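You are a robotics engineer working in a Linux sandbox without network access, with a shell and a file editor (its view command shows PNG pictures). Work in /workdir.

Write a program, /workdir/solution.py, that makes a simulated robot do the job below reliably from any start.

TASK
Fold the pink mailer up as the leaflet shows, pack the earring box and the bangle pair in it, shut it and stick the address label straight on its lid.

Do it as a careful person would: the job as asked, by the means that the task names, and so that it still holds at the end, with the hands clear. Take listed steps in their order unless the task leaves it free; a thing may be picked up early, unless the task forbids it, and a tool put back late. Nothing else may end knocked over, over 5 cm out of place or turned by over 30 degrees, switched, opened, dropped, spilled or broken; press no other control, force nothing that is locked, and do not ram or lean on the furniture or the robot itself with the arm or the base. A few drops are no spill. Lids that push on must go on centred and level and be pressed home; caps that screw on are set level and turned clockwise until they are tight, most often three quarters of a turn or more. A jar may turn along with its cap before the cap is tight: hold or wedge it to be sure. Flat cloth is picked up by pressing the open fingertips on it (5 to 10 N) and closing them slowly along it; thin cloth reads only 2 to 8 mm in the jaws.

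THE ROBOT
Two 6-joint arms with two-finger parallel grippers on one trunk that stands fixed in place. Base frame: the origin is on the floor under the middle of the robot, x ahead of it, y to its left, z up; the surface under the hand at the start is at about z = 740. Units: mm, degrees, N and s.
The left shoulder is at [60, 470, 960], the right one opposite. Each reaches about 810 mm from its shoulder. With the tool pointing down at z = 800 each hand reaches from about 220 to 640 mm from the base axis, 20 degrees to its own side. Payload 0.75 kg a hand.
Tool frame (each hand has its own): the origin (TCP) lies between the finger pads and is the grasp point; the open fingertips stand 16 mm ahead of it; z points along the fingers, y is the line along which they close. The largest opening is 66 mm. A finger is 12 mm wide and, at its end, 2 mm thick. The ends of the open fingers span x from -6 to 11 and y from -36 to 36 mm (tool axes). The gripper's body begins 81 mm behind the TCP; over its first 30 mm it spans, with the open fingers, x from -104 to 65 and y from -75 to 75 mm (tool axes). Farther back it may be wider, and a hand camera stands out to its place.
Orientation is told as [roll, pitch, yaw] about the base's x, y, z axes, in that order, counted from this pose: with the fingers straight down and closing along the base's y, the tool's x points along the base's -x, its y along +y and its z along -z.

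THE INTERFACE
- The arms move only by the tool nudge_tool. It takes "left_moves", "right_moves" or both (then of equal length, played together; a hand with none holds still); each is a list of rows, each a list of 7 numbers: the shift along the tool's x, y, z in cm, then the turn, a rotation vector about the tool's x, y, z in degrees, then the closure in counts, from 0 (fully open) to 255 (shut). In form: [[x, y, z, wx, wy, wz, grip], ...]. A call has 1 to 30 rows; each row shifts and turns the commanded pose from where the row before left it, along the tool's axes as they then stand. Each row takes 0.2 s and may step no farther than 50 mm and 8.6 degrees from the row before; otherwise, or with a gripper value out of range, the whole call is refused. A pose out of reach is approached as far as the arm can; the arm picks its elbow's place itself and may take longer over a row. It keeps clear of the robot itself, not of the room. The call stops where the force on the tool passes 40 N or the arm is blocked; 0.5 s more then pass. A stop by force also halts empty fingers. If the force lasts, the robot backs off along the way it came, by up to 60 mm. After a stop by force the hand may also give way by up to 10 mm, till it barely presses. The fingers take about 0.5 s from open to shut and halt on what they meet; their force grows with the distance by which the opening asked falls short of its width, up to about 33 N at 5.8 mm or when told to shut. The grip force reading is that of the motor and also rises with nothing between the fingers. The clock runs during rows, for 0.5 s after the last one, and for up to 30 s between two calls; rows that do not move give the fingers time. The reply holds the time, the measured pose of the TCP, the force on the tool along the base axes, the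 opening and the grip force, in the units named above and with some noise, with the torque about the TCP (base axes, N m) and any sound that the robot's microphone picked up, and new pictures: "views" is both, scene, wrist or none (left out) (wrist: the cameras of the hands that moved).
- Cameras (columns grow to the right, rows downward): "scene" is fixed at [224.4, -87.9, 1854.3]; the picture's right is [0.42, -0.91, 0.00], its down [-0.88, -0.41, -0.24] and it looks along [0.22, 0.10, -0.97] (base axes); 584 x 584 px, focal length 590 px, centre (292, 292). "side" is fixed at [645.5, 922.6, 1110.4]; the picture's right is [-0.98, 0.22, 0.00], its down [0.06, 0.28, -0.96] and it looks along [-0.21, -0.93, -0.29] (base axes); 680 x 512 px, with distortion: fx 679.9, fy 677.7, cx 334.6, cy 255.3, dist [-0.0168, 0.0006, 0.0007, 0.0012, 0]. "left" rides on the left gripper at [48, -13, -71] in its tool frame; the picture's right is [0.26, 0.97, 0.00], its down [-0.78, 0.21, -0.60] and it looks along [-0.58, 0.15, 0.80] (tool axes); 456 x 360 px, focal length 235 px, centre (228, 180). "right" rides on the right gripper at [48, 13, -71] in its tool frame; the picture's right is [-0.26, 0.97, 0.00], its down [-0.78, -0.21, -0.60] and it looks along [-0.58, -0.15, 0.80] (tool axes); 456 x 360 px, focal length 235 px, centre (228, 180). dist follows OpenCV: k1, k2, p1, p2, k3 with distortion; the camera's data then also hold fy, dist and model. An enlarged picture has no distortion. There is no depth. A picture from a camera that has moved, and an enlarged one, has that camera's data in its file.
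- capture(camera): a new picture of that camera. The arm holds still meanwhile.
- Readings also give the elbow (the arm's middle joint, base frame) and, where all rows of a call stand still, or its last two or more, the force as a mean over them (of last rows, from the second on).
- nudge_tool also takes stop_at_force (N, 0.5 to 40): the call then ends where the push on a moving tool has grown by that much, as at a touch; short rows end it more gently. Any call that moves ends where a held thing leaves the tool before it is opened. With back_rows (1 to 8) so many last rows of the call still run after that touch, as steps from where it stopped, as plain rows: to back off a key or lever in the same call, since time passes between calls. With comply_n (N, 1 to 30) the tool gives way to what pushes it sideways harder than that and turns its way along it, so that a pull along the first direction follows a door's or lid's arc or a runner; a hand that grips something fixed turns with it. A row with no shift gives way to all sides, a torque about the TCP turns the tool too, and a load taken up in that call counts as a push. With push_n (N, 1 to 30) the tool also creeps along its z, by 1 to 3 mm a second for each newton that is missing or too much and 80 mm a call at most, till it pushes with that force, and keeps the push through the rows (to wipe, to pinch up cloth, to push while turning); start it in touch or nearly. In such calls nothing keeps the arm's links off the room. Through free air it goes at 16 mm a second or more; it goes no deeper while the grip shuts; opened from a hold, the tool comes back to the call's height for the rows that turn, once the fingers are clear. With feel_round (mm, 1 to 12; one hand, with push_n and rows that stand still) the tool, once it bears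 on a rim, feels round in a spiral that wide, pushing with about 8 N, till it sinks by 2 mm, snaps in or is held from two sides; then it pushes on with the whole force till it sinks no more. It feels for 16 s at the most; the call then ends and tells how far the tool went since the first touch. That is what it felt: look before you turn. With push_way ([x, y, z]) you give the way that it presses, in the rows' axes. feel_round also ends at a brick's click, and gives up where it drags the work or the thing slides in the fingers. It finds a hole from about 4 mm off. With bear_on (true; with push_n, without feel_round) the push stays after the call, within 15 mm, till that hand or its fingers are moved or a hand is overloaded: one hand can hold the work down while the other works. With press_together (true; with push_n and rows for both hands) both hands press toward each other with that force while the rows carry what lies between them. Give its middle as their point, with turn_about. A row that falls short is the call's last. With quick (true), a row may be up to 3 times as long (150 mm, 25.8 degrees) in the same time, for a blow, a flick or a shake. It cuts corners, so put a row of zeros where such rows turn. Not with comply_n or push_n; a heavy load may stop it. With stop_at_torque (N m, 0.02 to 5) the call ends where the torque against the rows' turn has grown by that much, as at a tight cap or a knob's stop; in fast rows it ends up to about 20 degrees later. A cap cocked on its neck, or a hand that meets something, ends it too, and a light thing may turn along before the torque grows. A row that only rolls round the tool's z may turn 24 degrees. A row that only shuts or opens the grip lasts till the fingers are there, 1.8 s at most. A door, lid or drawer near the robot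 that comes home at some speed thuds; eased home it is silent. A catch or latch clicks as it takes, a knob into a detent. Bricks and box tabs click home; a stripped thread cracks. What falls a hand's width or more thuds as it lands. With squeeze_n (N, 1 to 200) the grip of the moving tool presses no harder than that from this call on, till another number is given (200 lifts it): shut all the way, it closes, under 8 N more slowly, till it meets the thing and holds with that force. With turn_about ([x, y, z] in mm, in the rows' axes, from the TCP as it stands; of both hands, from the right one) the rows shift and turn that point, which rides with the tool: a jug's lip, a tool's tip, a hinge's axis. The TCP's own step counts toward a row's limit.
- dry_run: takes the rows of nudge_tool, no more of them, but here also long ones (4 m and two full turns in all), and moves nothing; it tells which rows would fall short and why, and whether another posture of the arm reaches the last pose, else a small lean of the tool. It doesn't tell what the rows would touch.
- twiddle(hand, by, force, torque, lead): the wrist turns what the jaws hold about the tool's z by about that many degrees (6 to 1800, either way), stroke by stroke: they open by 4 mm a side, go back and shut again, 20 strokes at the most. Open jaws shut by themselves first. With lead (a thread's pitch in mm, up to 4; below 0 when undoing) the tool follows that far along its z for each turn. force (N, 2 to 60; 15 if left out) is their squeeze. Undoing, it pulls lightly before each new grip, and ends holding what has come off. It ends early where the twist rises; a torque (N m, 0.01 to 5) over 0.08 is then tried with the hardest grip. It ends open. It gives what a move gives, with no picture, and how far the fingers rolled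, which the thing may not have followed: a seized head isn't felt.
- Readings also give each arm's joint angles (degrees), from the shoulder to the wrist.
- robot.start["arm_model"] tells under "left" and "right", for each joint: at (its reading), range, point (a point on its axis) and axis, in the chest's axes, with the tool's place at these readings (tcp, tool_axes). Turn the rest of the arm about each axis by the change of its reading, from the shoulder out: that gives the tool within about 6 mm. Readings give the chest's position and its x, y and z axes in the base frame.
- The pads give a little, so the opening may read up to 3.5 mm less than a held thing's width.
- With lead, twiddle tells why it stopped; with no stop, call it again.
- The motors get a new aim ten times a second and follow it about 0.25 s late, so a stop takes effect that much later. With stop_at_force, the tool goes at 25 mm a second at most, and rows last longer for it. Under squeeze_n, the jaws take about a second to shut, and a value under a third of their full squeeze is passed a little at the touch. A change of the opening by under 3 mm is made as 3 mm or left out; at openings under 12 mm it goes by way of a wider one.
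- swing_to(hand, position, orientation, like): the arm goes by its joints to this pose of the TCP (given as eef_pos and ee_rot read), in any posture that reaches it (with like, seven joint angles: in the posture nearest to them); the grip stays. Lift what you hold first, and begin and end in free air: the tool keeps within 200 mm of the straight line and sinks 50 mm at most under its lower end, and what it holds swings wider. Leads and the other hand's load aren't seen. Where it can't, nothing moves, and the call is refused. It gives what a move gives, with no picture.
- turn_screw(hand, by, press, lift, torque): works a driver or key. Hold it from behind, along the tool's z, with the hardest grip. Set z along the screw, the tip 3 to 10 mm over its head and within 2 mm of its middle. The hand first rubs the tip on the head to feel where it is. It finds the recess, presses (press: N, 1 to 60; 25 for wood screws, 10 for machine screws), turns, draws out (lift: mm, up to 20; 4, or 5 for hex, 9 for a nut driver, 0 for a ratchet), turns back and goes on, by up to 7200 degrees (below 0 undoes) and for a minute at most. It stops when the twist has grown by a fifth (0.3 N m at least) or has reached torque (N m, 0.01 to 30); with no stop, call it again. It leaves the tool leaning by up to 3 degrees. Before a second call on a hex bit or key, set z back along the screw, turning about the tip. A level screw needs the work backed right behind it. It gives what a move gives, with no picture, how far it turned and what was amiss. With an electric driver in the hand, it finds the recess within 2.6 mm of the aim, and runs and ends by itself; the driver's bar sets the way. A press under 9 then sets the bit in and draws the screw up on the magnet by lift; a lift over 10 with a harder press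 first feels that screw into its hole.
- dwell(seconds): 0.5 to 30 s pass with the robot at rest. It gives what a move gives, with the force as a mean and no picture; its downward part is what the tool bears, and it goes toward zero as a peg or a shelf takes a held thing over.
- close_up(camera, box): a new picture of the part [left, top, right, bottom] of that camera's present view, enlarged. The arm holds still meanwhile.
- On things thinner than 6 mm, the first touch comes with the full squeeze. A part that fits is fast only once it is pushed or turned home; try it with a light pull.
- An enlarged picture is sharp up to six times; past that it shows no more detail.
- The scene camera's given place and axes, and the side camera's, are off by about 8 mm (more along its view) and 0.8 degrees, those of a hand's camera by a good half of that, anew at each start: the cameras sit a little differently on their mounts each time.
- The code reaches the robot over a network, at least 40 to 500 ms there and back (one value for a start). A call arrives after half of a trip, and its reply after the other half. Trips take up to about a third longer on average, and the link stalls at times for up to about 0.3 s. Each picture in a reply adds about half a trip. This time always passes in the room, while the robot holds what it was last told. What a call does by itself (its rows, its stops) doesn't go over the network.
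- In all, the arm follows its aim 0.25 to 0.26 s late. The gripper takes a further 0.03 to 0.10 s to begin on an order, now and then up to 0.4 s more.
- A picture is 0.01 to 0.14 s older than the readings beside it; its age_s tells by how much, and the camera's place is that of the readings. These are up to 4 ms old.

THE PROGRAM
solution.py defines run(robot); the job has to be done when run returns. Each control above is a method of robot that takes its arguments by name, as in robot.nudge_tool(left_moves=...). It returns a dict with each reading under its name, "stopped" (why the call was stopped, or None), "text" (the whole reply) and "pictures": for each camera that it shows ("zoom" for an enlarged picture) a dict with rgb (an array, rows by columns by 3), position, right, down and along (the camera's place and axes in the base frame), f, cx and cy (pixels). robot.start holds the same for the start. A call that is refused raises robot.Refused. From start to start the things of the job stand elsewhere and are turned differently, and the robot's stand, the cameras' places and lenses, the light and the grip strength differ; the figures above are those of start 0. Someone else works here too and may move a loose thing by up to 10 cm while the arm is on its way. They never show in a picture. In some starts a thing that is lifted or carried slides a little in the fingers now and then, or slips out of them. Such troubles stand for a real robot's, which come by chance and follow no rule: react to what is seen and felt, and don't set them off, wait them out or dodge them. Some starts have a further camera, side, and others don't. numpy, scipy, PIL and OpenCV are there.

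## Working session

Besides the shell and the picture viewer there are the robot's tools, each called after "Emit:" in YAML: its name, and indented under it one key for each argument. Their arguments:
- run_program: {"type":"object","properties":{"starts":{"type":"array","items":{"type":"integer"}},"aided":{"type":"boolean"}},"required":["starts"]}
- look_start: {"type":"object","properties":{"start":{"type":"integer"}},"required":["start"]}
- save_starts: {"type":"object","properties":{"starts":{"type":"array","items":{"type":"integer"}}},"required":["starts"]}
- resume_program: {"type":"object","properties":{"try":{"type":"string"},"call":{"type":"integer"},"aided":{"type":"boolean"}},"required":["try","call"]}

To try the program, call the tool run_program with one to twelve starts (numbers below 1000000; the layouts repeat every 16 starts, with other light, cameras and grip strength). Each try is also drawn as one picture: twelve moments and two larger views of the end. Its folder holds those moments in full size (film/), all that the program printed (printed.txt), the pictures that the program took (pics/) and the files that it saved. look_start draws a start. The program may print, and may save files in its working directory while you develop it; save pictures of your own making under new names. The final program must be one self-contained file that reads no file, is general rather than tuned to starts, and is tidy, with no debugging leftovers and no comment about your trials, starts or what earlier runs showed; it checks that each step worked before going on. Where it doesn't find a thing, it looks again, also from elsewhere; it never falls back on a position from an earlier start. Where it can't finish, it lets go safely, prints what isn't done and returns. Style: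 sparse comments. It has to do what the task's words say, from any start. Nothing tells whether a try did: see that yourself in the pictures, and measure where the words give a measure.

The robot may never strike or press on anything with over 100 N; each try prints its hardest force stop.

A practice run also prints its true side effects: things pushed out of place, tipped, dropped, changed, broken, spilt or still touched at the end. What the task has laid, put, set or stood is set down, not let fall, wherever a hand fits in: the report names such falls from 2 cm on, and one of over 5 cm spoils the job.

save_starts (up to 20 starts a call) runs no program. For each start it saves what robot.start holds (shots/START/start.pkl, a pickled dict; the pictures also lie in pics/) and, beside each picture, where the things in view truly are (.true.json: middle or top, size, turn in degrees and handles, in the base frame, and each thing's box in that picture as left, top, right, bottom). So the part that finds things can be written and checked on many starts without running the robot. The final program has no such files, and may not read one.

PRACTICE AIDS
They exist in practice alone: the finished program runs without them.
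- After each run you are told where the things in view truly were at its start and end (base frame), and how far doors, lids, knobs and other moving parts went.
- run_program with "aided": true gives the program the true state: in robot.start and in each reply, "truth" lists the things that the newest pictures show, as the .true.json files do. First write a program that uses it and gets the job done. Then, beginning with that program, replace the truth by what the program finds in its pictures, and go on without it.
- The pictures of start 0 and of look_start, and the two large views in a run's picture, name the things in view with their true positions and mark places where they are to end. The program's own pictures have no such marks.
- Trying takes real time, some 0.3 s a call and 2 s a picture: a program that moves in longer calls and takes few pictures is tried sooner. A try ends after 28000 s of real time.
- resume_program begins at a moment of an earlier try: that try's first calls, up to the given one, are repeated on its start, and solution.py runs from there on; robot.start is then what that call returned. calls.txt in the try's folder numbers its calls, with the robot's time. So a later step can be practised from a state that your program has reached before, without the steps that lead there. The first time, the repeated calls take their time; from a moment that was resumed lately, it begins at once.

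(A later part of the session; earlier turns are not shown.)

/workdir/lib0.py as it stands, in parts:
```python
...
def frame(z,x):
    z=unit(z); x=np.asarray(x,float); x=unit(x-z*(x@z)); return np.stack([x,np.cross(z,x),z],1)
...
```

View /workdir/a.png

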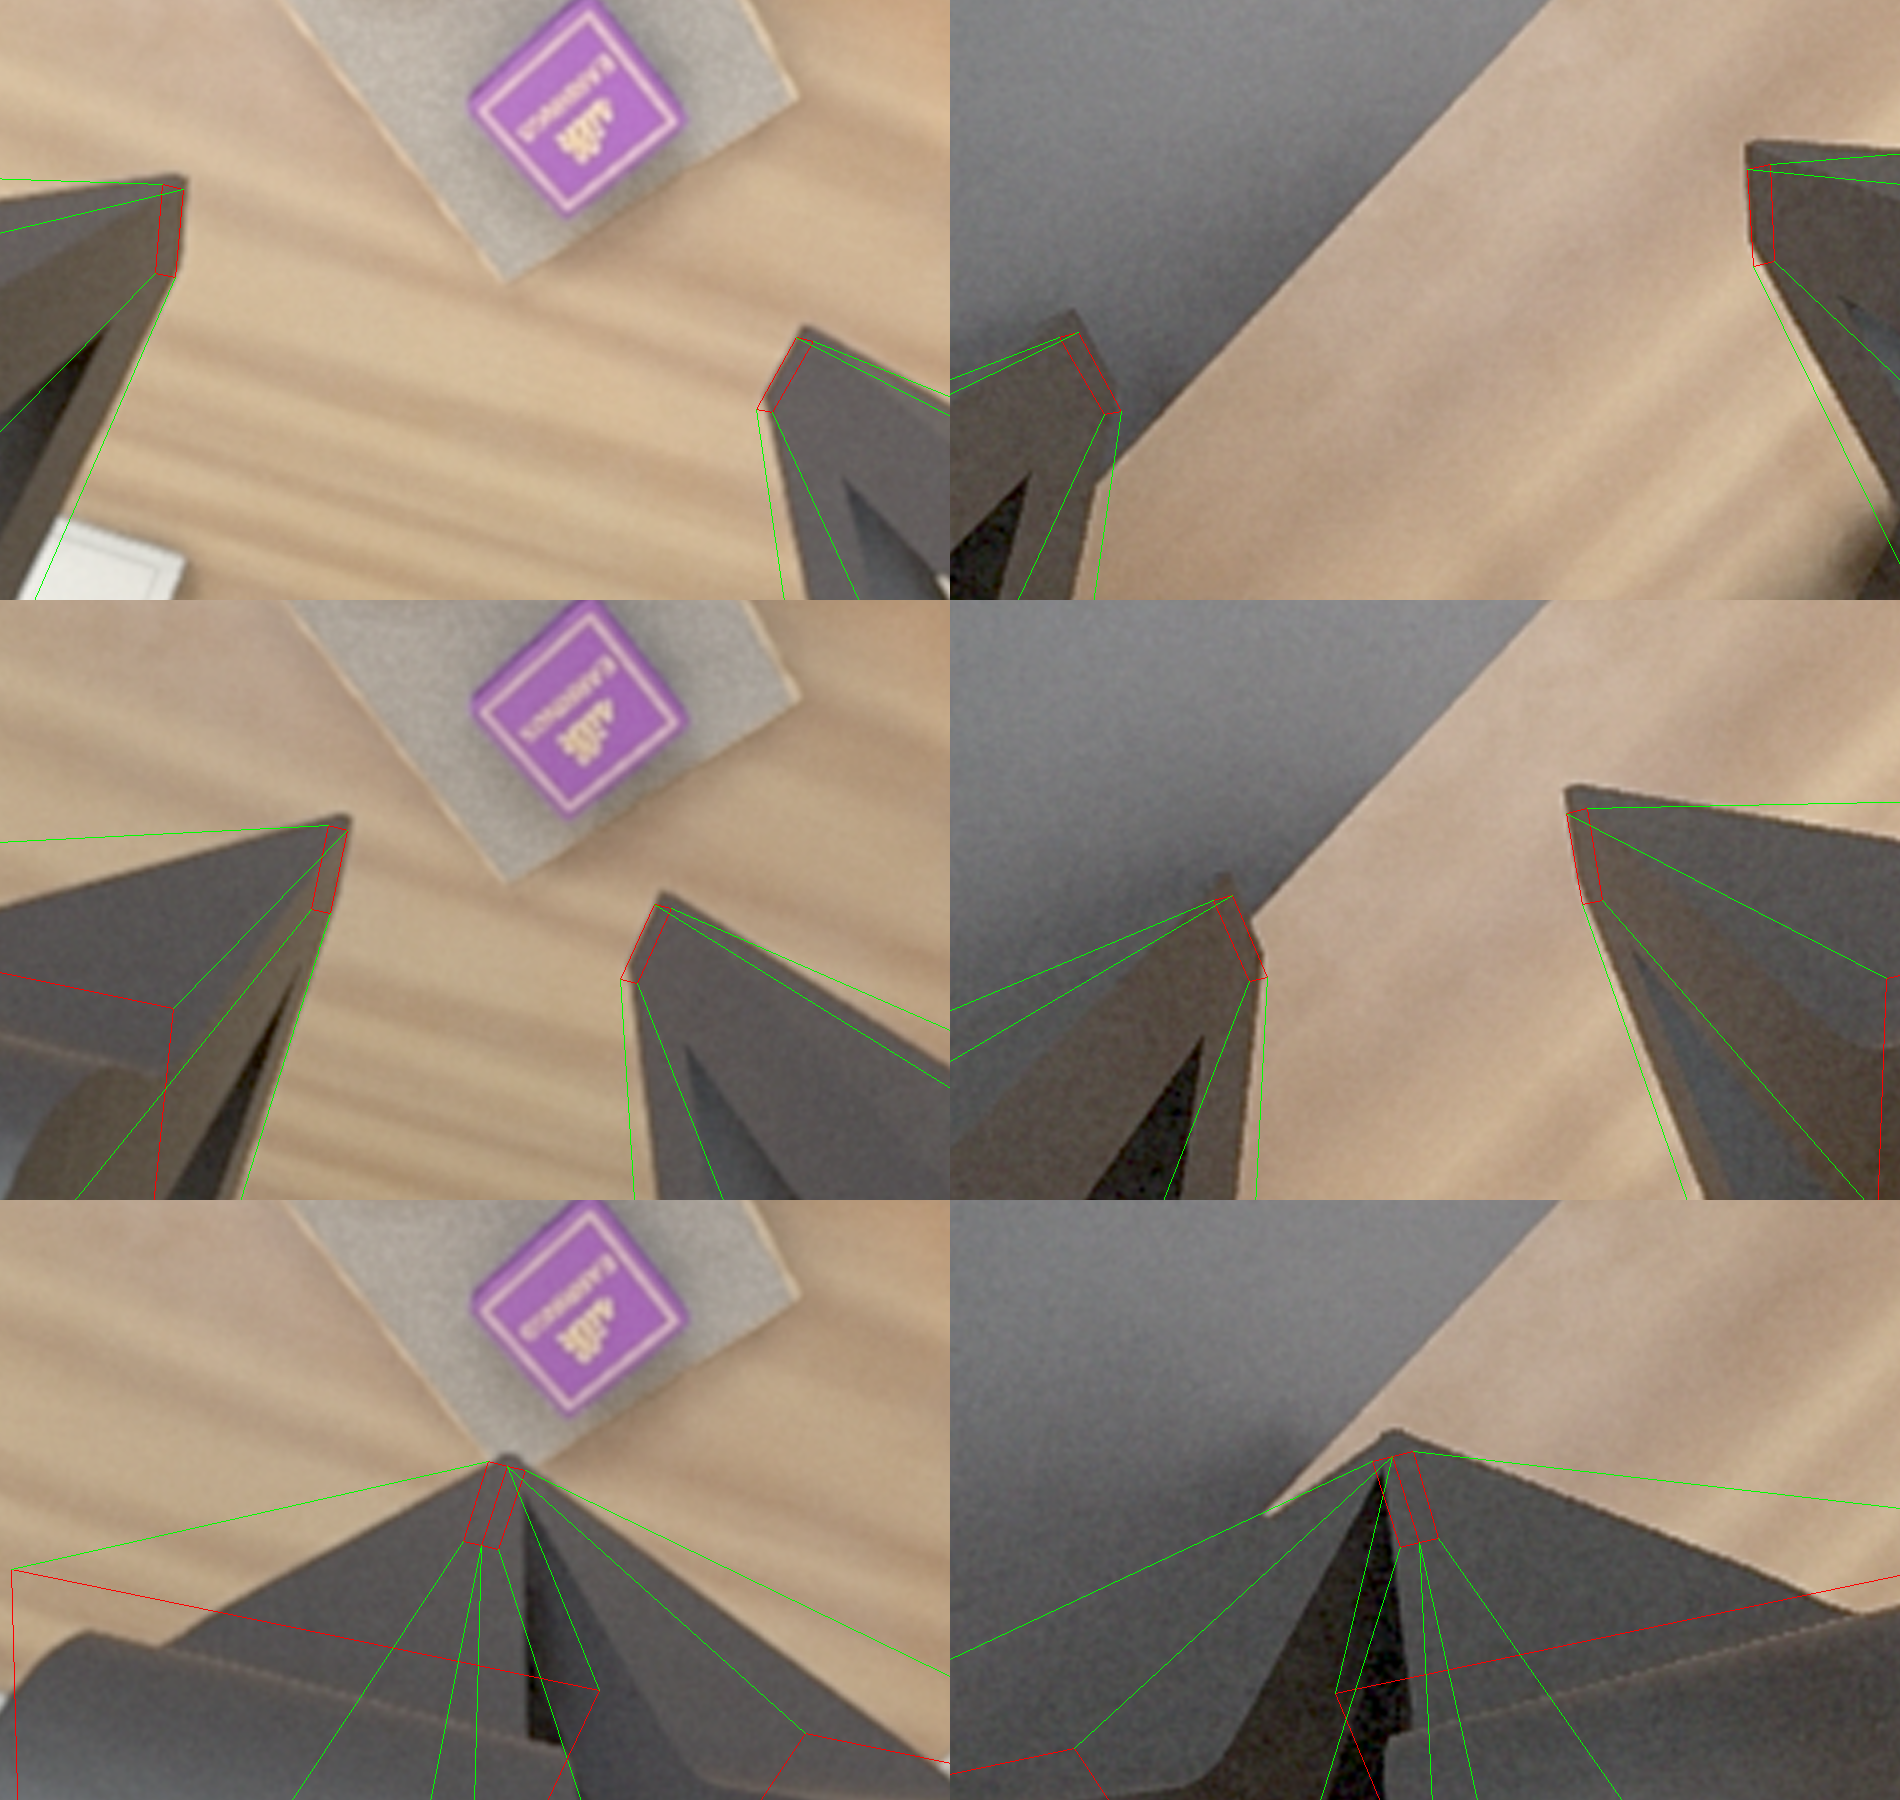

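```bash
mkdir -p /workdir/src && cd /workdir/src && cat > a_core.py <<'E'
"""Fold the pink mailer, pack it, shut it and label it."""
from collections import namedtuple

import cv2
import numpy as np
from scipy.optimize import least_squares
from scipy.spatial.transform import Rotation

TABLE = 740.0
CARD = 2.9
TIP = np.array([3.5, 0.0, 16.0])
OPEN = 66.0
X, Y, Z = np.eye(3)

Pose = namedtuple("Pose", "p R gap")


class Trouble(Exception):
    """A step that could not be done."""


def turn(vector):
    return Rotation.from_rotvec(np.array(vector, float), degrees=True).as_matrix()


def turn_of(matrix):
    return Rotation.from_matrix(matrix).as_rotvec(degrees=True)


def spin(axis, degrees):
    c, s = cosd(degrees), sind(degrees)
    x, y, z = axis
    cross = np.array([[0, -z, y], [z, 0, -x], [-y, x, 0]])
    return c * np.eye(3) + s * cross + (1 - c) * np.outer(axis, axis)


def cosd(degrees):
    return np.cos(np.radians(degrees))


def sind(degrees):
    return np.sin(np.radians(degrees))


def atand(y, x):
    return np.degrees(np.arctan2(y, x))


def wrap(degrees, period=360):
    return (degrees + period / 2) % period - period / 2


def norm(v):
    return float(np.linalg.norm(v))


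def unit(v):
    return np.asarray(v, float) / norm(v)


def axes(z, x):
    """Tool axes with the fingers along z and the tool's x as near to x as can be."""
    z = unit(z)
    x = unit(np.asarray(x, float) - z * np.dot(x, z))
    return np.column_stack([x, np.cross(z, x), z])


DOWN = axes(-Z, -X)


def blend(a, b, t):
    return Pose(a.p + t * (b.p - a.p), a.R @ turn(t * turn_of(a.R.T @ b.R)), a.gap + t * (b.gap - a.gap))


def shifted(pose, by):
    return pose._replace(p=pose.p + by)


# ---------------------------------------------------------------- the arms

class Arm:
    """Kinematics, calibration and friction of one arm. Poses are those of the fingertips' middle."""

    LOW = np.array([-175, -104, 2, -175, -105, -175])
    HIGH = np.array([175, 70, 178, 175, 126, 175])
    UPPER, FORE, HAND = np.array([60.0, 0, 300]), 300.0, 199.75

    def __init__(self, name, start):
        self.name = name
        self.side = 1 if name == "left" else -1
        self.shoulder = np.array(start["arm_model"][name]["point"][1]) + np.round(start["chest position"])
        self.offset = np.zeros(6)
        self.give = np.array([0, 0.108, 0.12, 0.8, 0.5, 0] if self.side > 0 else [0, 0.131, 0.06, 0.8, 0.85, 0])
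        self.read(start)
        p, R = self.forward(self.q)
        camera = Camera.of(start["pictures"][name])
        self.mount = R.T @ camera.R, R.T @ (camera.p - p)
        self.restart(self.q)

    def chain(self, q):
        """TCP, tool axes, and each joint's point and axis."""
        R = spin(Z, -self.side * q[0])
        hinge = R[:, 1]
        R = R @ spin(Y, q[1])
        elbow = self.shoulder + R @ self.UPPER
        R = R @ spin(Y, q[2])
        fore = R[:, 2]
        wrist = elbow + self.FORE * fore
        R = R @ spin(Z, -self.side * q[3])
        pitch = R[:, 1]
        R = R @ spin(Y, q[4]) @ spin(Z, -self.side * q[5])
        points = np.array([self.shoulder, self.shoulder, elbow, wrist, wrist, wrist])
        ways = np.array([-self.side * Z, hinge, hinge, -self.side * fore, pitch, -self.side * R[:, 2]])
        return wrist + self.HAND * R[:, 2], R, points, ways

    def forward(self, q):
        return self.chain(q)[:2]

    def solve(self, p, R, near):
        """Joint angles for a pose of the TCP, on the wrist's branch nearest to `near`."""
        d = p - self.HAND * R[:, 2] - self.shoulder
        upper, reach = norm(self.UPPER), norm(d)
        if not 60 < reach < upper + self.FORE - 2:
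            raise Trouble(f"out of the {self.name} arm's reach")
        kink = atand(self.UPPER[0], self.UPPER[2])
        bend = np.degrees(np.arccos((reach ** 2 - upper ** 2 - self.FORE ** 2) / (2 * upper * self.FORE)))
        lift = atand(np.hypot(d[0], d[1]), d[2]) - atand(self.FORE * sind(bend), upper + self.FORE * cosd(bend))
        arm = [-self.side * atand(d[1], d[0]), lift - kink, bend + kink]
        W = (spin(Z, -self.side * arm[0]) @ spin(Y, arm[1] + arm[2])).T @ R
        roll, twist = -self.side * atand(W[1, 2], W[0, 2]), -self.side * atand(W[2, 1], -W[2, 0])
        pitch = atand(np.hypot(W[0, 2], W[1, 2]), W[2, 2])
        both = [np.array(arm + [wrap(roll + k), pitch * (-1 if k else 1), wrap(twist + k)]) for k in (0, 180)]
        return min(both, key=lambda q: norm(q - near))

    def joints(self, pose, near=None):
        """The readings at which the fingertips truly stand at a pose."""
        near = self.q_goal if near is None else near
        q = self.solve(pose.p - pose.R @ TIP, pose.R, near + self.offset) - self.offset
        if (q < self.LOW + 2.5).any() or (q > self.HIGH - 2.5).any():
            raise Trouble(f"beyond the {self.name} arm's joint limits")
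        return q

    def pose_at(self, q, gap):
        p, R = self.forward(q + self.offset)
        return Pose(p + R @ TIP, R, gap)

    def read(self, reply):
        R = Rotation.from_euler("xyz", reply[self.name + "_ee_rot"], degrees=True).as_matrix() @ DOWN
        rough = np.delete(reply[self.name + "_joint angles"], 2)
        fine = self.solve(np.array(reply[self.name + "_eef_pos"]), R, rough)
        self.q = (rough + fine) / 2 if abs(fine - rough).max() < 1 else rough
        self.width = reply[self.name + "_width"]
        self.force = np.array(reply[self.name + "_contact_force"])

    @property
    def here(self):
        return self.pose_at(self.q, self.width)

    @property
    def miss(self):
        return self.here.p - self.goal.p

    def restart(self, q_aim):
        self.aim = self.forward(q_aim)
        self.q_goal = self.q.copy()
        self.goal = self.pose_at(self.q, self.width)
        self.lean = np.zeros(6)
        self.trim = np.zeros(6)

    def weight(self, q):
        """Each joint's torque from the arm's own weight, N m."""
        _, R, points, ways = self.chain(q)
        shoulder, elbow, wrist = points[1:4]
        fore = (wrist - elbow) / self.FORE
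        parts = [(0.8, shoulder + 0.72 * (elbow - shoulder), 1), (0.79, elbow + 106 * fore, 2),
                 (0.32, elbow + 251 * fore, 3), (0.41, wrist + 47 * R[:, 2], 4), (0.7, wrist + R @ [-20, 0, 111], 5)]
        torque = np.zeros(6)
        for mass, centre, last in parts:
            lever = centre - points
            torque[:last + 1] += (9.81e-3 * mass * (ways[:, 1] * lever[:, 0] - ways[:, 0] * lever[:, 1]))[:last + 1]
        return torque

    def command(self, q):
        """The motors' aim that brings the joints to q against weight and friction."""
        self.lean = np.clip(self.lean + (q - self.q_goal) / 0.12, -1, 1)
        self.q_goal = q
        load = self.weight(q)
        friction = np.array([0.29, 0.25 + 0.046 * abs(load[1]), 0.4, 0.15, 0.12, 0.24])
        return np.clip(q - self.give * load + self.lean * friction + self.trim, self.LOW + 0.5, self.HIGH - 0.5)

    def row(self, q, gap):
        p, R = self.forward(self.command(q))
        old_p, old_R = self.aim
        self.aim = p, R
        grip = int(round(255 * (1 - np.clip(gap, 0, OPEN) / OPEN)))
        return (old_R.T @ (p - old_p) / 10).tolist() + turn_of(old_R.T @ R).tolist() + [grip]

    def correct(self):
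        """Take what the joints still lack into the next command."""
        lack = self.q_goal - self.q
        for j in np.flatnonzero(abs(lack) > [0.06, 0.06, 0.08, 0.15, 0.15, 0.3]):
            self.trim[j] = np.clip(self.trim[j] + 0.8 * lack[j], -1.2, 1.2)
            self.lean[j] = np.sign(lack[j])

    def camera(self, picture):
        p, R = self.forward(self.q + self.offset)
        return Camera.of(picture)._replace(R=R @ self.mount[0], p=p + R @ self.mount[1])


class Camera(namedtuple("Camera", "R p f centre rgb")):
    @classmethod
    def of(cls, picture):
        u, _, v = np.linalg.svd(np.column_stack([picture["right"], picture["down"], picture["along"]]))
        return cls(u @ v, np.array(picture["position"], float), picture["f"],
                   np.array([picture["cx"], picture["cy"]]), picture["rgb"])

    def project(self, points):
        d = (points - self.p) @ self.R
        return self.centre + self.f * d[..., :2] / np.maximum(d[..., 2:], 1)

    def cast(self, pixels, z):
        """Where the rays through these pixels meet the level plane at z."""
        d = (np.asarray(pixels, float) - self.centre) / self.f
        d = np.concatenate([d, np.ones_like(d[..., :1])], -1) @ self.R.T
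        return self.p + d * (z - self.p[2]) / d[..., 2:]

    def moved(self, x):
        return self._replace(R=turn(x[3:6]) @ self.R, p=self.p + x[:3])


class Rig:
    """Both arms and the cameras."""

    def __init__(self, robot):
        self.robot = robot
        self.left, self.right = self.arms = Arm("left", robot.start), Arm("right", robot.start)
        self.scene = Camera.of(robot.start["pictures"]["scene"])
        self.heard = ""

    def call(self, name, **arguments):
        reply = getattr(self.robot, name)(**arguments)
        self.heard += reply["text"]
        if "left_eef_pos" in reply:
            for arm in self.arms:
                arm.read(reply)
        return reply

    def swing(self, arm, pose):
        """Go to a pose through free air; this also makes the arm's aim known again."""
        q = arm.joints(pose, arm.q)
        p, R = arm.forward(q)
        angles = Rotation.from_matrix(R @ DOWN).as_euler("xyz", degrees=True)
        self.call("swing_to", hand=arm.name, position=p.tolist(), orientation=angles.tolist(),
                  like=np.insert(q, 2, 0).tolist())
        arm.restart(q)
        arm.goal, arm.q_goal = pose._replace(gap=arm.goal.gap), q

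    def play(self, tracks, **options):
        """Run lists of (joints, gap), one entry for each row."""
        count = max(map(len, tracks.values()))
        for first in range(0, count, 30):
            rows = {}
            for arm, track in tracks.items():
                part = [track[min(i, len(track) - 1)] for i in range(first, min(first + 30, count))]
                rows[arm.name + "_moves"] = [arm.row(q, gap) for q, gap in part]
                arm.goal = arm.pose_at(*part[-1])
            reply = self.call("nudge_tool", views="none", **rows, **options)
            if reply["stopped"] or "out of reach" in reply["text"]:
                for arm in tracks:
                    gap = arm.goal.gap
                    arm.restart(arm.q - arm.give * arm.weight(arm.q))
                    arm.goal = arm.goal._replace(gap=gap)
                raise Trouble(f"the arm was stopped: {reply['stopped']}")

    def move(self, ways, step=5.0, rest=0, by_joints=False, **options):
        """Lead each arm through its poses, `step` mm a row; the arms pass their n-th poses together."""
        ways = {arm: [arm.goal] + ([way] if isinstance(way, Pose) else list(way)) for arm, way in ways.items()}
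        tracks = {arm: [(arm.q_goal, arm.goal.gap)] for arm in ways}
        for k in range(1, max(map(len, ways.values()))):
            legs = {arm: (way[min(k - 1, len(way) - 1)], way[min(k, len(way) - 1)]) for arm, way in ways.items()}
            ends = {arm: (tracks[arm][-1][0], arm.joints(b, tracks[arm][-1][0])) for arm, (a, b) in legs.items()}
            pace = min(1.5 + step / 3, 6.5)
            count = max(max(norm(b.p - a.p) / step, norm(turn_of(a.R.T @ b.R)) / pace,
                            abs(ends[arm][1] - ends[arm][0]).max() / (1.2 * pace), abs(b.gap - a.gap) / (3 * step))
                        for arm, (a, b) in legs.items())
            count = max(1, int(np.ceil(count - 0.05)))
            for arm, (a, b) in legs.items():
                for t in np.arange(1, count + 1) / count:
                    pose = blend(a, b, t)
                    q = ends[arm][0] * (1 - t) + ends[arm][1] * t if by_joints else arm.joints(pose, tracks[arm][-1][0])
                    tracks[arm].append((q, pose.gap))
        self.play({arm: track[1:] + track[-1:] * rest for arm, track in tracks.items()}, **options)

    def settle(self, *arms, within=0.8, tries=3):
        """Work off what friction leaves between the fingertips and their goal, in free air."""
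        for _ in range(tries):
            off = [arm for arm in arms if norm(arm.miss) > within]
            if not off:
                break
            for arm in off:
                arm.correct()
            self.play({arm: [(arm.q_goal, arm.goal.gap)] * 2 for arm in off})

    def look(self, arm):
        self.play({arm: [(arm.q_goal, arm.goal.gap)]})
        return arm.camera(self.call("capture", camera=arm.name)["pictures"][arm.name])

    def overview(self, points=None):
        """A picture of the scene camera, enlarged to take in these points."""
        if points is None:
            picture = self.call("capture", camera="scene")["pictures"]["scene"]
        else:
            pixels = self.scene.project(np.asarray(points))
            size = np.array(self.scene.rgb.shape[1::-1])
            half = np.clip(np.ptp(pixels, axis=0).max() / 2, size.min() / 12, size.min() / 2)
            middle = np.clip((pixels.min(0) + pixels.max(0)) / 2, half, size - half)
            box = [int(v) for v in np.r_[middle - half, middle + half]]
            picture = self.call("close_up", camera="scene", box=box)["pictures"]["zoom"]
        return Camera.of(picture)._replace(R=self.scene.R, p=self.scene.p)
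E
cat > b_mailer.py <<'E'


# ---------------------------------------------------------------- the mailer's shape

def both_halves(half):
    return half + [(-x, y) for x, y in half[::-1]]


def blank_panels():
    """Each panel's parent, a point and the way of its crease, and its outline on the flat blank.

    The mailer's own axes: x to its right, y to its back, z up from the table under the floor's middle.
    """
    ear = [(80, 54.5), (122.8, 54.5), (126.9, 58.6), (126.9, 96.4), (102, 110.7), (80, 112.2)]
    wing = [(72.4, 116.8), (80.8, 117.6), (89.5, 121.3), (98.7, 127), (107.9, 135.5), (116.6, 145.7),
            (125.6, 158.8), (125.6, 188.3), (72.4, 207.2)]
    panels = {
        "floor": (None, (0, 0), X, both_halves([(83.3, -51.5), (83.3, 51.5)])),
        "front": ("floor", (0, -51.5), -X,
                  both_halves([(0.01, -103.5), (7.6, -106.6), (10.7, -114.2), (80, -114.2), (80, -51.5)])),
        "back": ("floor", (0, 51.5), X, both_halves([(80, 51.5), (80, 114.6)])),
        "lid": ("back", (0, 114.6), X, both_halves([(72.4, 114.6), (72.4, 214.3)])),
        "tuck": ("lid", (0, 214.3), X,
                 both_halves([(67.2, 214.3), (67.2, 248.5), (65.5, 257), (61.2, 264), (54.3, 268.5), (44.6, 270.7)])),
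    }
    for s in (1, -1):
        sided = {
            "outer": ("floor", 83.3, [(83.3, -51.5), (89, -52.8), (146.2, -52.8), (146.2, 52.8), (89, 52.8), (83.3, 51.5)]),
            "top": (("outer", s), 146.2, [(146.2, -48.7), (153.2, -48.7), (153.2, 48.7), (146.2, 48.7)]),
            "inner": (("top", s), 153.2, [(153.2, -48.7), (213.2, -45.8), (213.2, -10.2), (216, -8.5), (216, 8.5),
                                          (213.2, 10.2), (213.2, 45.8), (153.2, 48.7)]),
            "front ear": ("front", 80, [(x, -y) for x, y in ear[::-1]]),
            "back ear": ("back", 80, ear),
            "wing": ("lid", 72.4, wing),
        }
        for name, (parent, crease, outline) in sided.items():
            panels[name, s] = (parent, (s * crease, 0), -s * Y, [(s * x, y) for x, y in outline[::s]])
    return {name: (parent, np.array([*point, CARD / 2]), way, np.array(outline, float))
            for name, (parent, point, way, outline) in panels.items()}


PANELS = blank_panels()
SLOTS = [np.array([(x - 2.3, -10.8), (x - 2.3, 10.8), (x + 2.3, 10.8), (x + 2.3, -10.8)]) for x in (76.5, -76.5)]


class Mailer:
    """Where the mailer stands and how far each crease is folded."""

    def __init__(self, x, y, yaw, folds=None):
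        self.x, self.y, self.yaw = x, y, yaw
        self.folds = dict.fromkeys(PANELS, 0.0) | (folds or {})

    @property
    def R(self):
        return spin(Z, self.yaw)

    def at(self, points):
        return np.asarray(points, float) @ self.R.T + [self.x, self.y, TABLE]

    def own(self, points):
        return (np.asarray(points, float) - [self.x, self.y, TABLE]) @ self.R

    def frames(self):
        """For each panel, the turn and shift that take the flat blank's points to the base frame."""
        found = {None: (self.R, self.at([0, 0, 0]))}
        for name, (parent, point, way, _) in PANELS.items():
            R, p = found[parent]
            fold = spin(way, self.folds[name])
            found[name] = R @ fold, p + R @ (point - fold @ point)
        return found


def flat_cells():
    """The blank as a picture of 1 mm cells; cell [i, j] lies at x = j - 230, y = i - 130."""
    cells = np.zeros((420, 460), np.uint8)
    for *_, outline in PANELS.values():
        cv2.fillPoly(cells, [np.int32(np.round((outline + [230, 130]) * 16))], 1, shift=4)
    return cells


def flat_edges(spacing=4.0):
    """Points along the flat blank's cut edges, on its upper face, and the edges' ways."""
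    cells = cv2.morphologyEx(flat_cells(), cv2.MORPH_CLOSE, np.ones((5, 5), np.uint8))
    points, ways = [], []
    for outline, hole in [(panel[3], False) for panel in PANELS.values()] + [(slot, True) for slot in SLOTS]:
        for a, b in zip(outline, np.roll(outline, -1, 0)):
            count = int(norm(b - a) / spacing)
            for t in (np.arange(count) + 0.5) / count:
                way, point = unit(b - a), a + t * (b - a)
                j, i = np.round(point + 3 * np.array([way[1], -way[0]]) + [230, 130]).astype(int)
                if hole or not cells[i, j]:
                    points.append([*point, CARD])
                    ways.append([*way, 0])
    return np.array(points), np.array(ways)


FLAT_POINTS, FLAT_WAYS = flat_edges()


# ---------------------------------------------------------------- seeing the flat blank

def sample(image, pixels, outside=np.nan):
    pixels = np.clip(pixels - 0.5, -9, 9999).astype(np.float32)
    return cv2.remap(image, pixels[..., 0], pixels[..., 1], cv2.INTER_LINEAR,
                     borderMode=cv2.BORDER_CONSTANT, borderValue=[outside] * 3)


def smooth(rgb, sigma=0.7):
    return cv2.GaussianBlur(rgb.astype(np.float32), (0, 0), sigma)


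def magenta(rgb):
    """How far each pixel leans to pink rather than to wood, whatever its brightness."""
    r, g, b = np.moveaxis(np.log(smooth(rgb) + 12), -1, 0)
    return r + b - 2 * g


def from_above(camera, image, z, corner, shape, scale):
    """The picture laid out on the level plane at z; cell [i, j] lies at corner + scale * (j, i)."""
    j, i = np.meshgrid(np.arange(shape[1]), np.arange(shape[0]))
    points = np.dstack([corner[0] + scale * j, corner[1] + scale * i, np.full(shape, z)])
    return sample(image, camera.project(points))


def find_blank(camera):
    """The flat blank in a picture of the whole table, or None."""
    corner, scale, reach = np.array([-220.0, -780.0]), 4.0, 72
    rgb = from_above(camera, camera.rgb.astype(np.float32), TABLE + CARD, corner, (390, 300), scale)
    lit = np.nan_to_num(rgb).max(2) > 95
    pink = np.where(lit, np.clip((magenta(np.nan_to_num(rgb)) - 0.05) / 0.12, -1, 1), 0).astype(np.float32)
    cells = flat_cells()
    rim = cv2.dilate(cells, np.ones((29, 29), np.uint8)) - cells
    shape = cells.astype(np.float32) - 1.5 * rim
    j, i = np.meshgrid(*[scale * np.arange(-reach, reach + 1)] * 2)
    best = (-np.inf,)
    for yaw in range(0, 360, 3):
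        own = np.dstack([i * sind(yaw) + j * cosd(yaw) + 230.5, i * cosd(yaw) - j * sind(yaw) + 130.5])
        _, score, _, place = cv2.minMaxLoc(cv2.matchTemplate(pink, sample(shape, own, 0), cv2.TM_CCORR))
        best = max(best, (score * scale ** 2 / cells.sum(), yaw, place))
    score, yaw, place = best
    return Mailer(*(corner + scale * (np.array(place) + reach)), wrap(yaw)) if score > 0.3 else None


def pink_image(rgb):
    """Pinkness for finding edges, with gaps where the dark robot is in the way."""
    image = smooth(rgb) @ np.float32([1, -2, 1])
    dark = cv2.morphologyEx(np.uint8(rgb.max(2) < 75), cv2.MORPH_OPEN, np.ones((5, 5)))
    image[cv2.dilate(dark, np.ones((5, 5))) > 0] = np.nan
    return image


def seek_edges(camera, image, points, ways, reach, least=18):
    """For each point of an outline, the nearby pixel where the image falls off outward, and the way out."""
    pixels = camera.project(points)
    along = camera.project(points + 0.2 * ways) - pixels
    out = np.column_stack([-along[:, 1], along[:, 0]]) / np.maximum(np.hypot(*along.T), 1e-9)[:, None]
    steps = np.arange(-reach - 1.5, reach + 1.6, 0.25)
    values = sample(image, pixels[:, None] + out[:, None] * steps[:, None])
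    fall, steps = np.nan_to_num(values[:, :-8] - values[:, 8:]), steps[4:-4]
    at, most = fall.argmax(1), fall.max(1)
    share = np.clip(fall - 0.6 * most[:, None], 0, None) * (abs(steps - steps[at, None]) < 2)
    offset = share @ steps / np.maximum(share.sum(1), 1e-9)
    return pixels + out * offset[:, None], out, (most > least) & (at > 0) & (at < len(steps) - 1)


def locate_camera(camera, mailer, reaches, doubt=(30, 6)):
    """The camera's pose that fits the flat blank's outline, and how many of its points fit."""
    image, points, ways = pink_image(camera.rgb), mailer.at(FLAT_POINTS), FLAT_WAYS @ mailer.R.T
    doubt, x = np.repeat(doubt, 3), np.zeros(6)
    for reach in reaches:
        targets, out, ok = seek_edges(camera.moved(x), image, points, ways, reach)

        def misses(x):
            return np.r_[((camera.moved(x).project(points) - targets) * out).sum(1)[ok], 0.3 * x / doubt]

        fit = least_squares(misses, x, loss="cauchy", f_scale=max(0.4, reach / 6))
        x = fit.x
    return camera.moved(x), int((abs(fit.fun[:-6]) < 0.6).sum())


def locate_hand_camera(camera, mailer):
    tries = [locate_camera(camera.moved(np.r_[0, 0, 0, lean]), mailer, (25, 18, 12, 8, 5, 3))
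             for lean in (0 * X, 3.5 * X, -3.5 * X, 3.5 * Y, -3.5 * Y, 4 * Z, -4 * Z)]
    return locate_camera(max(tries, key=lambda t: t[1])[0], mailer, (3, 2))


def calibrate(arms, mailer, sights):
    """Fit the joints' offsets, the cameras' mounts and the blank's place to (arm, joints, camera) sights."""
    doubt = np.r_[np.tile([0.8, 0.6, 0.6, 2.5, 1.5, 3, 5, 5, 5, 0.3, 0.3, 0.3], len(arms)), 20, 20, 4]

    def unpack(y):
        x = y * doubt
        found = {arm: (v[:6], (turn(v[9:]) @ arm.mount[0], arm.mount[1] + v[6:9]))
                 for arm, v in zip(arms, x[:-3].reshape(-1, 12))}
        return found, Mailer(mailer.x + x[-3], mailer.y + x[-2], mailer.yaw + x[-1])

    def misses(y):
        found, placed = unpack(y)
        rest = []
        for arm, q, camera in sights:
            offset, mount = found[arm]
            p, R = arm.forward(q + offset)
            rest += [(placed.at(mailer.own(camera.p)) - p - R @ mount[1]) / 0.5,
                     turn_of(placed.R @ mailer.R.T @ camera.R @ (R @ mount[0]).T) / 0.12]
        return np.concatenate(rest + [y])

    fit = least_squares(misses, least_squares(misses, np.zeros(len(doubt))).x, loss="soft_l1", f_scale=2)
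    found, placed = unpack(fit.x)
    if np.median(abs(fit.fun[:-len(doubt)])) > 2:
        raise Trouble("the hands' pictures of the blank do not agree")
    for arm, (offset, mount) in found.items():
        arm.offset, arm.mount = offset, mount
        arm.goal = arm.pose_at(arm.q_goal, arm.goal.gap)
    return placed
E
cd /workdir; cat > t_find.py <<'E'
import pickle,json,time
exec(open('src/a_core.py').read()+open('src/b_mailer.py').read())
np.set_printoptions(precision=1,suppress=True,linewidth=200)
print(len(FLAT_POINTS))
for s in range(16):
    d=pickle.load(open(f'shots/{s}/start.pkl','rb')); t=json.load(open(f'shots/{s}/pics/000_scene.true.json'))['things']
    t=[x for x in t if x['name']=='pink mailer'][0]
    c=Camera.of(d['pictures']['scene']); t0=time.time(); m=find_blank(c)
    if m is None: print(s,None); continue
    c2,n=locate_camera(c,m,(8,5,3,2),(8,.8))
    a=Arm('left',d); b=Arm('right',d)
    print(s,np.array([m.x,m.y,m.yaw])-[*t['centre'][:2],t['yaw']],n,round(time.time()-t0,1),a.here.p-a.here.R@TIP-d['left_eef_pos'],b.here.p-b.here.R@TIP-d['right_eef_pos'])
E
python3 t_find.py
```

```text
410Traceback (most recent call last):
  File "/workdir/t_find.py", line 8, in <module>
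    c=Camera.of(d['pictures']['scene']); t0=time.time(); m=find_blank(c)
                                                           ~~~~~~~~~~^^^
  File "<string>", line 457, in find_blank
cv2.error: OpenCV(4.12.0) /io/opencv/modules/imgproc/src/templmatch.cpp:1168: error: (-215:Assertion failed) (depth == CV_8U || depth == CV_32F) && type == _templ.type() && _img.dims() <= 2 in function 'matchTemplate'
```

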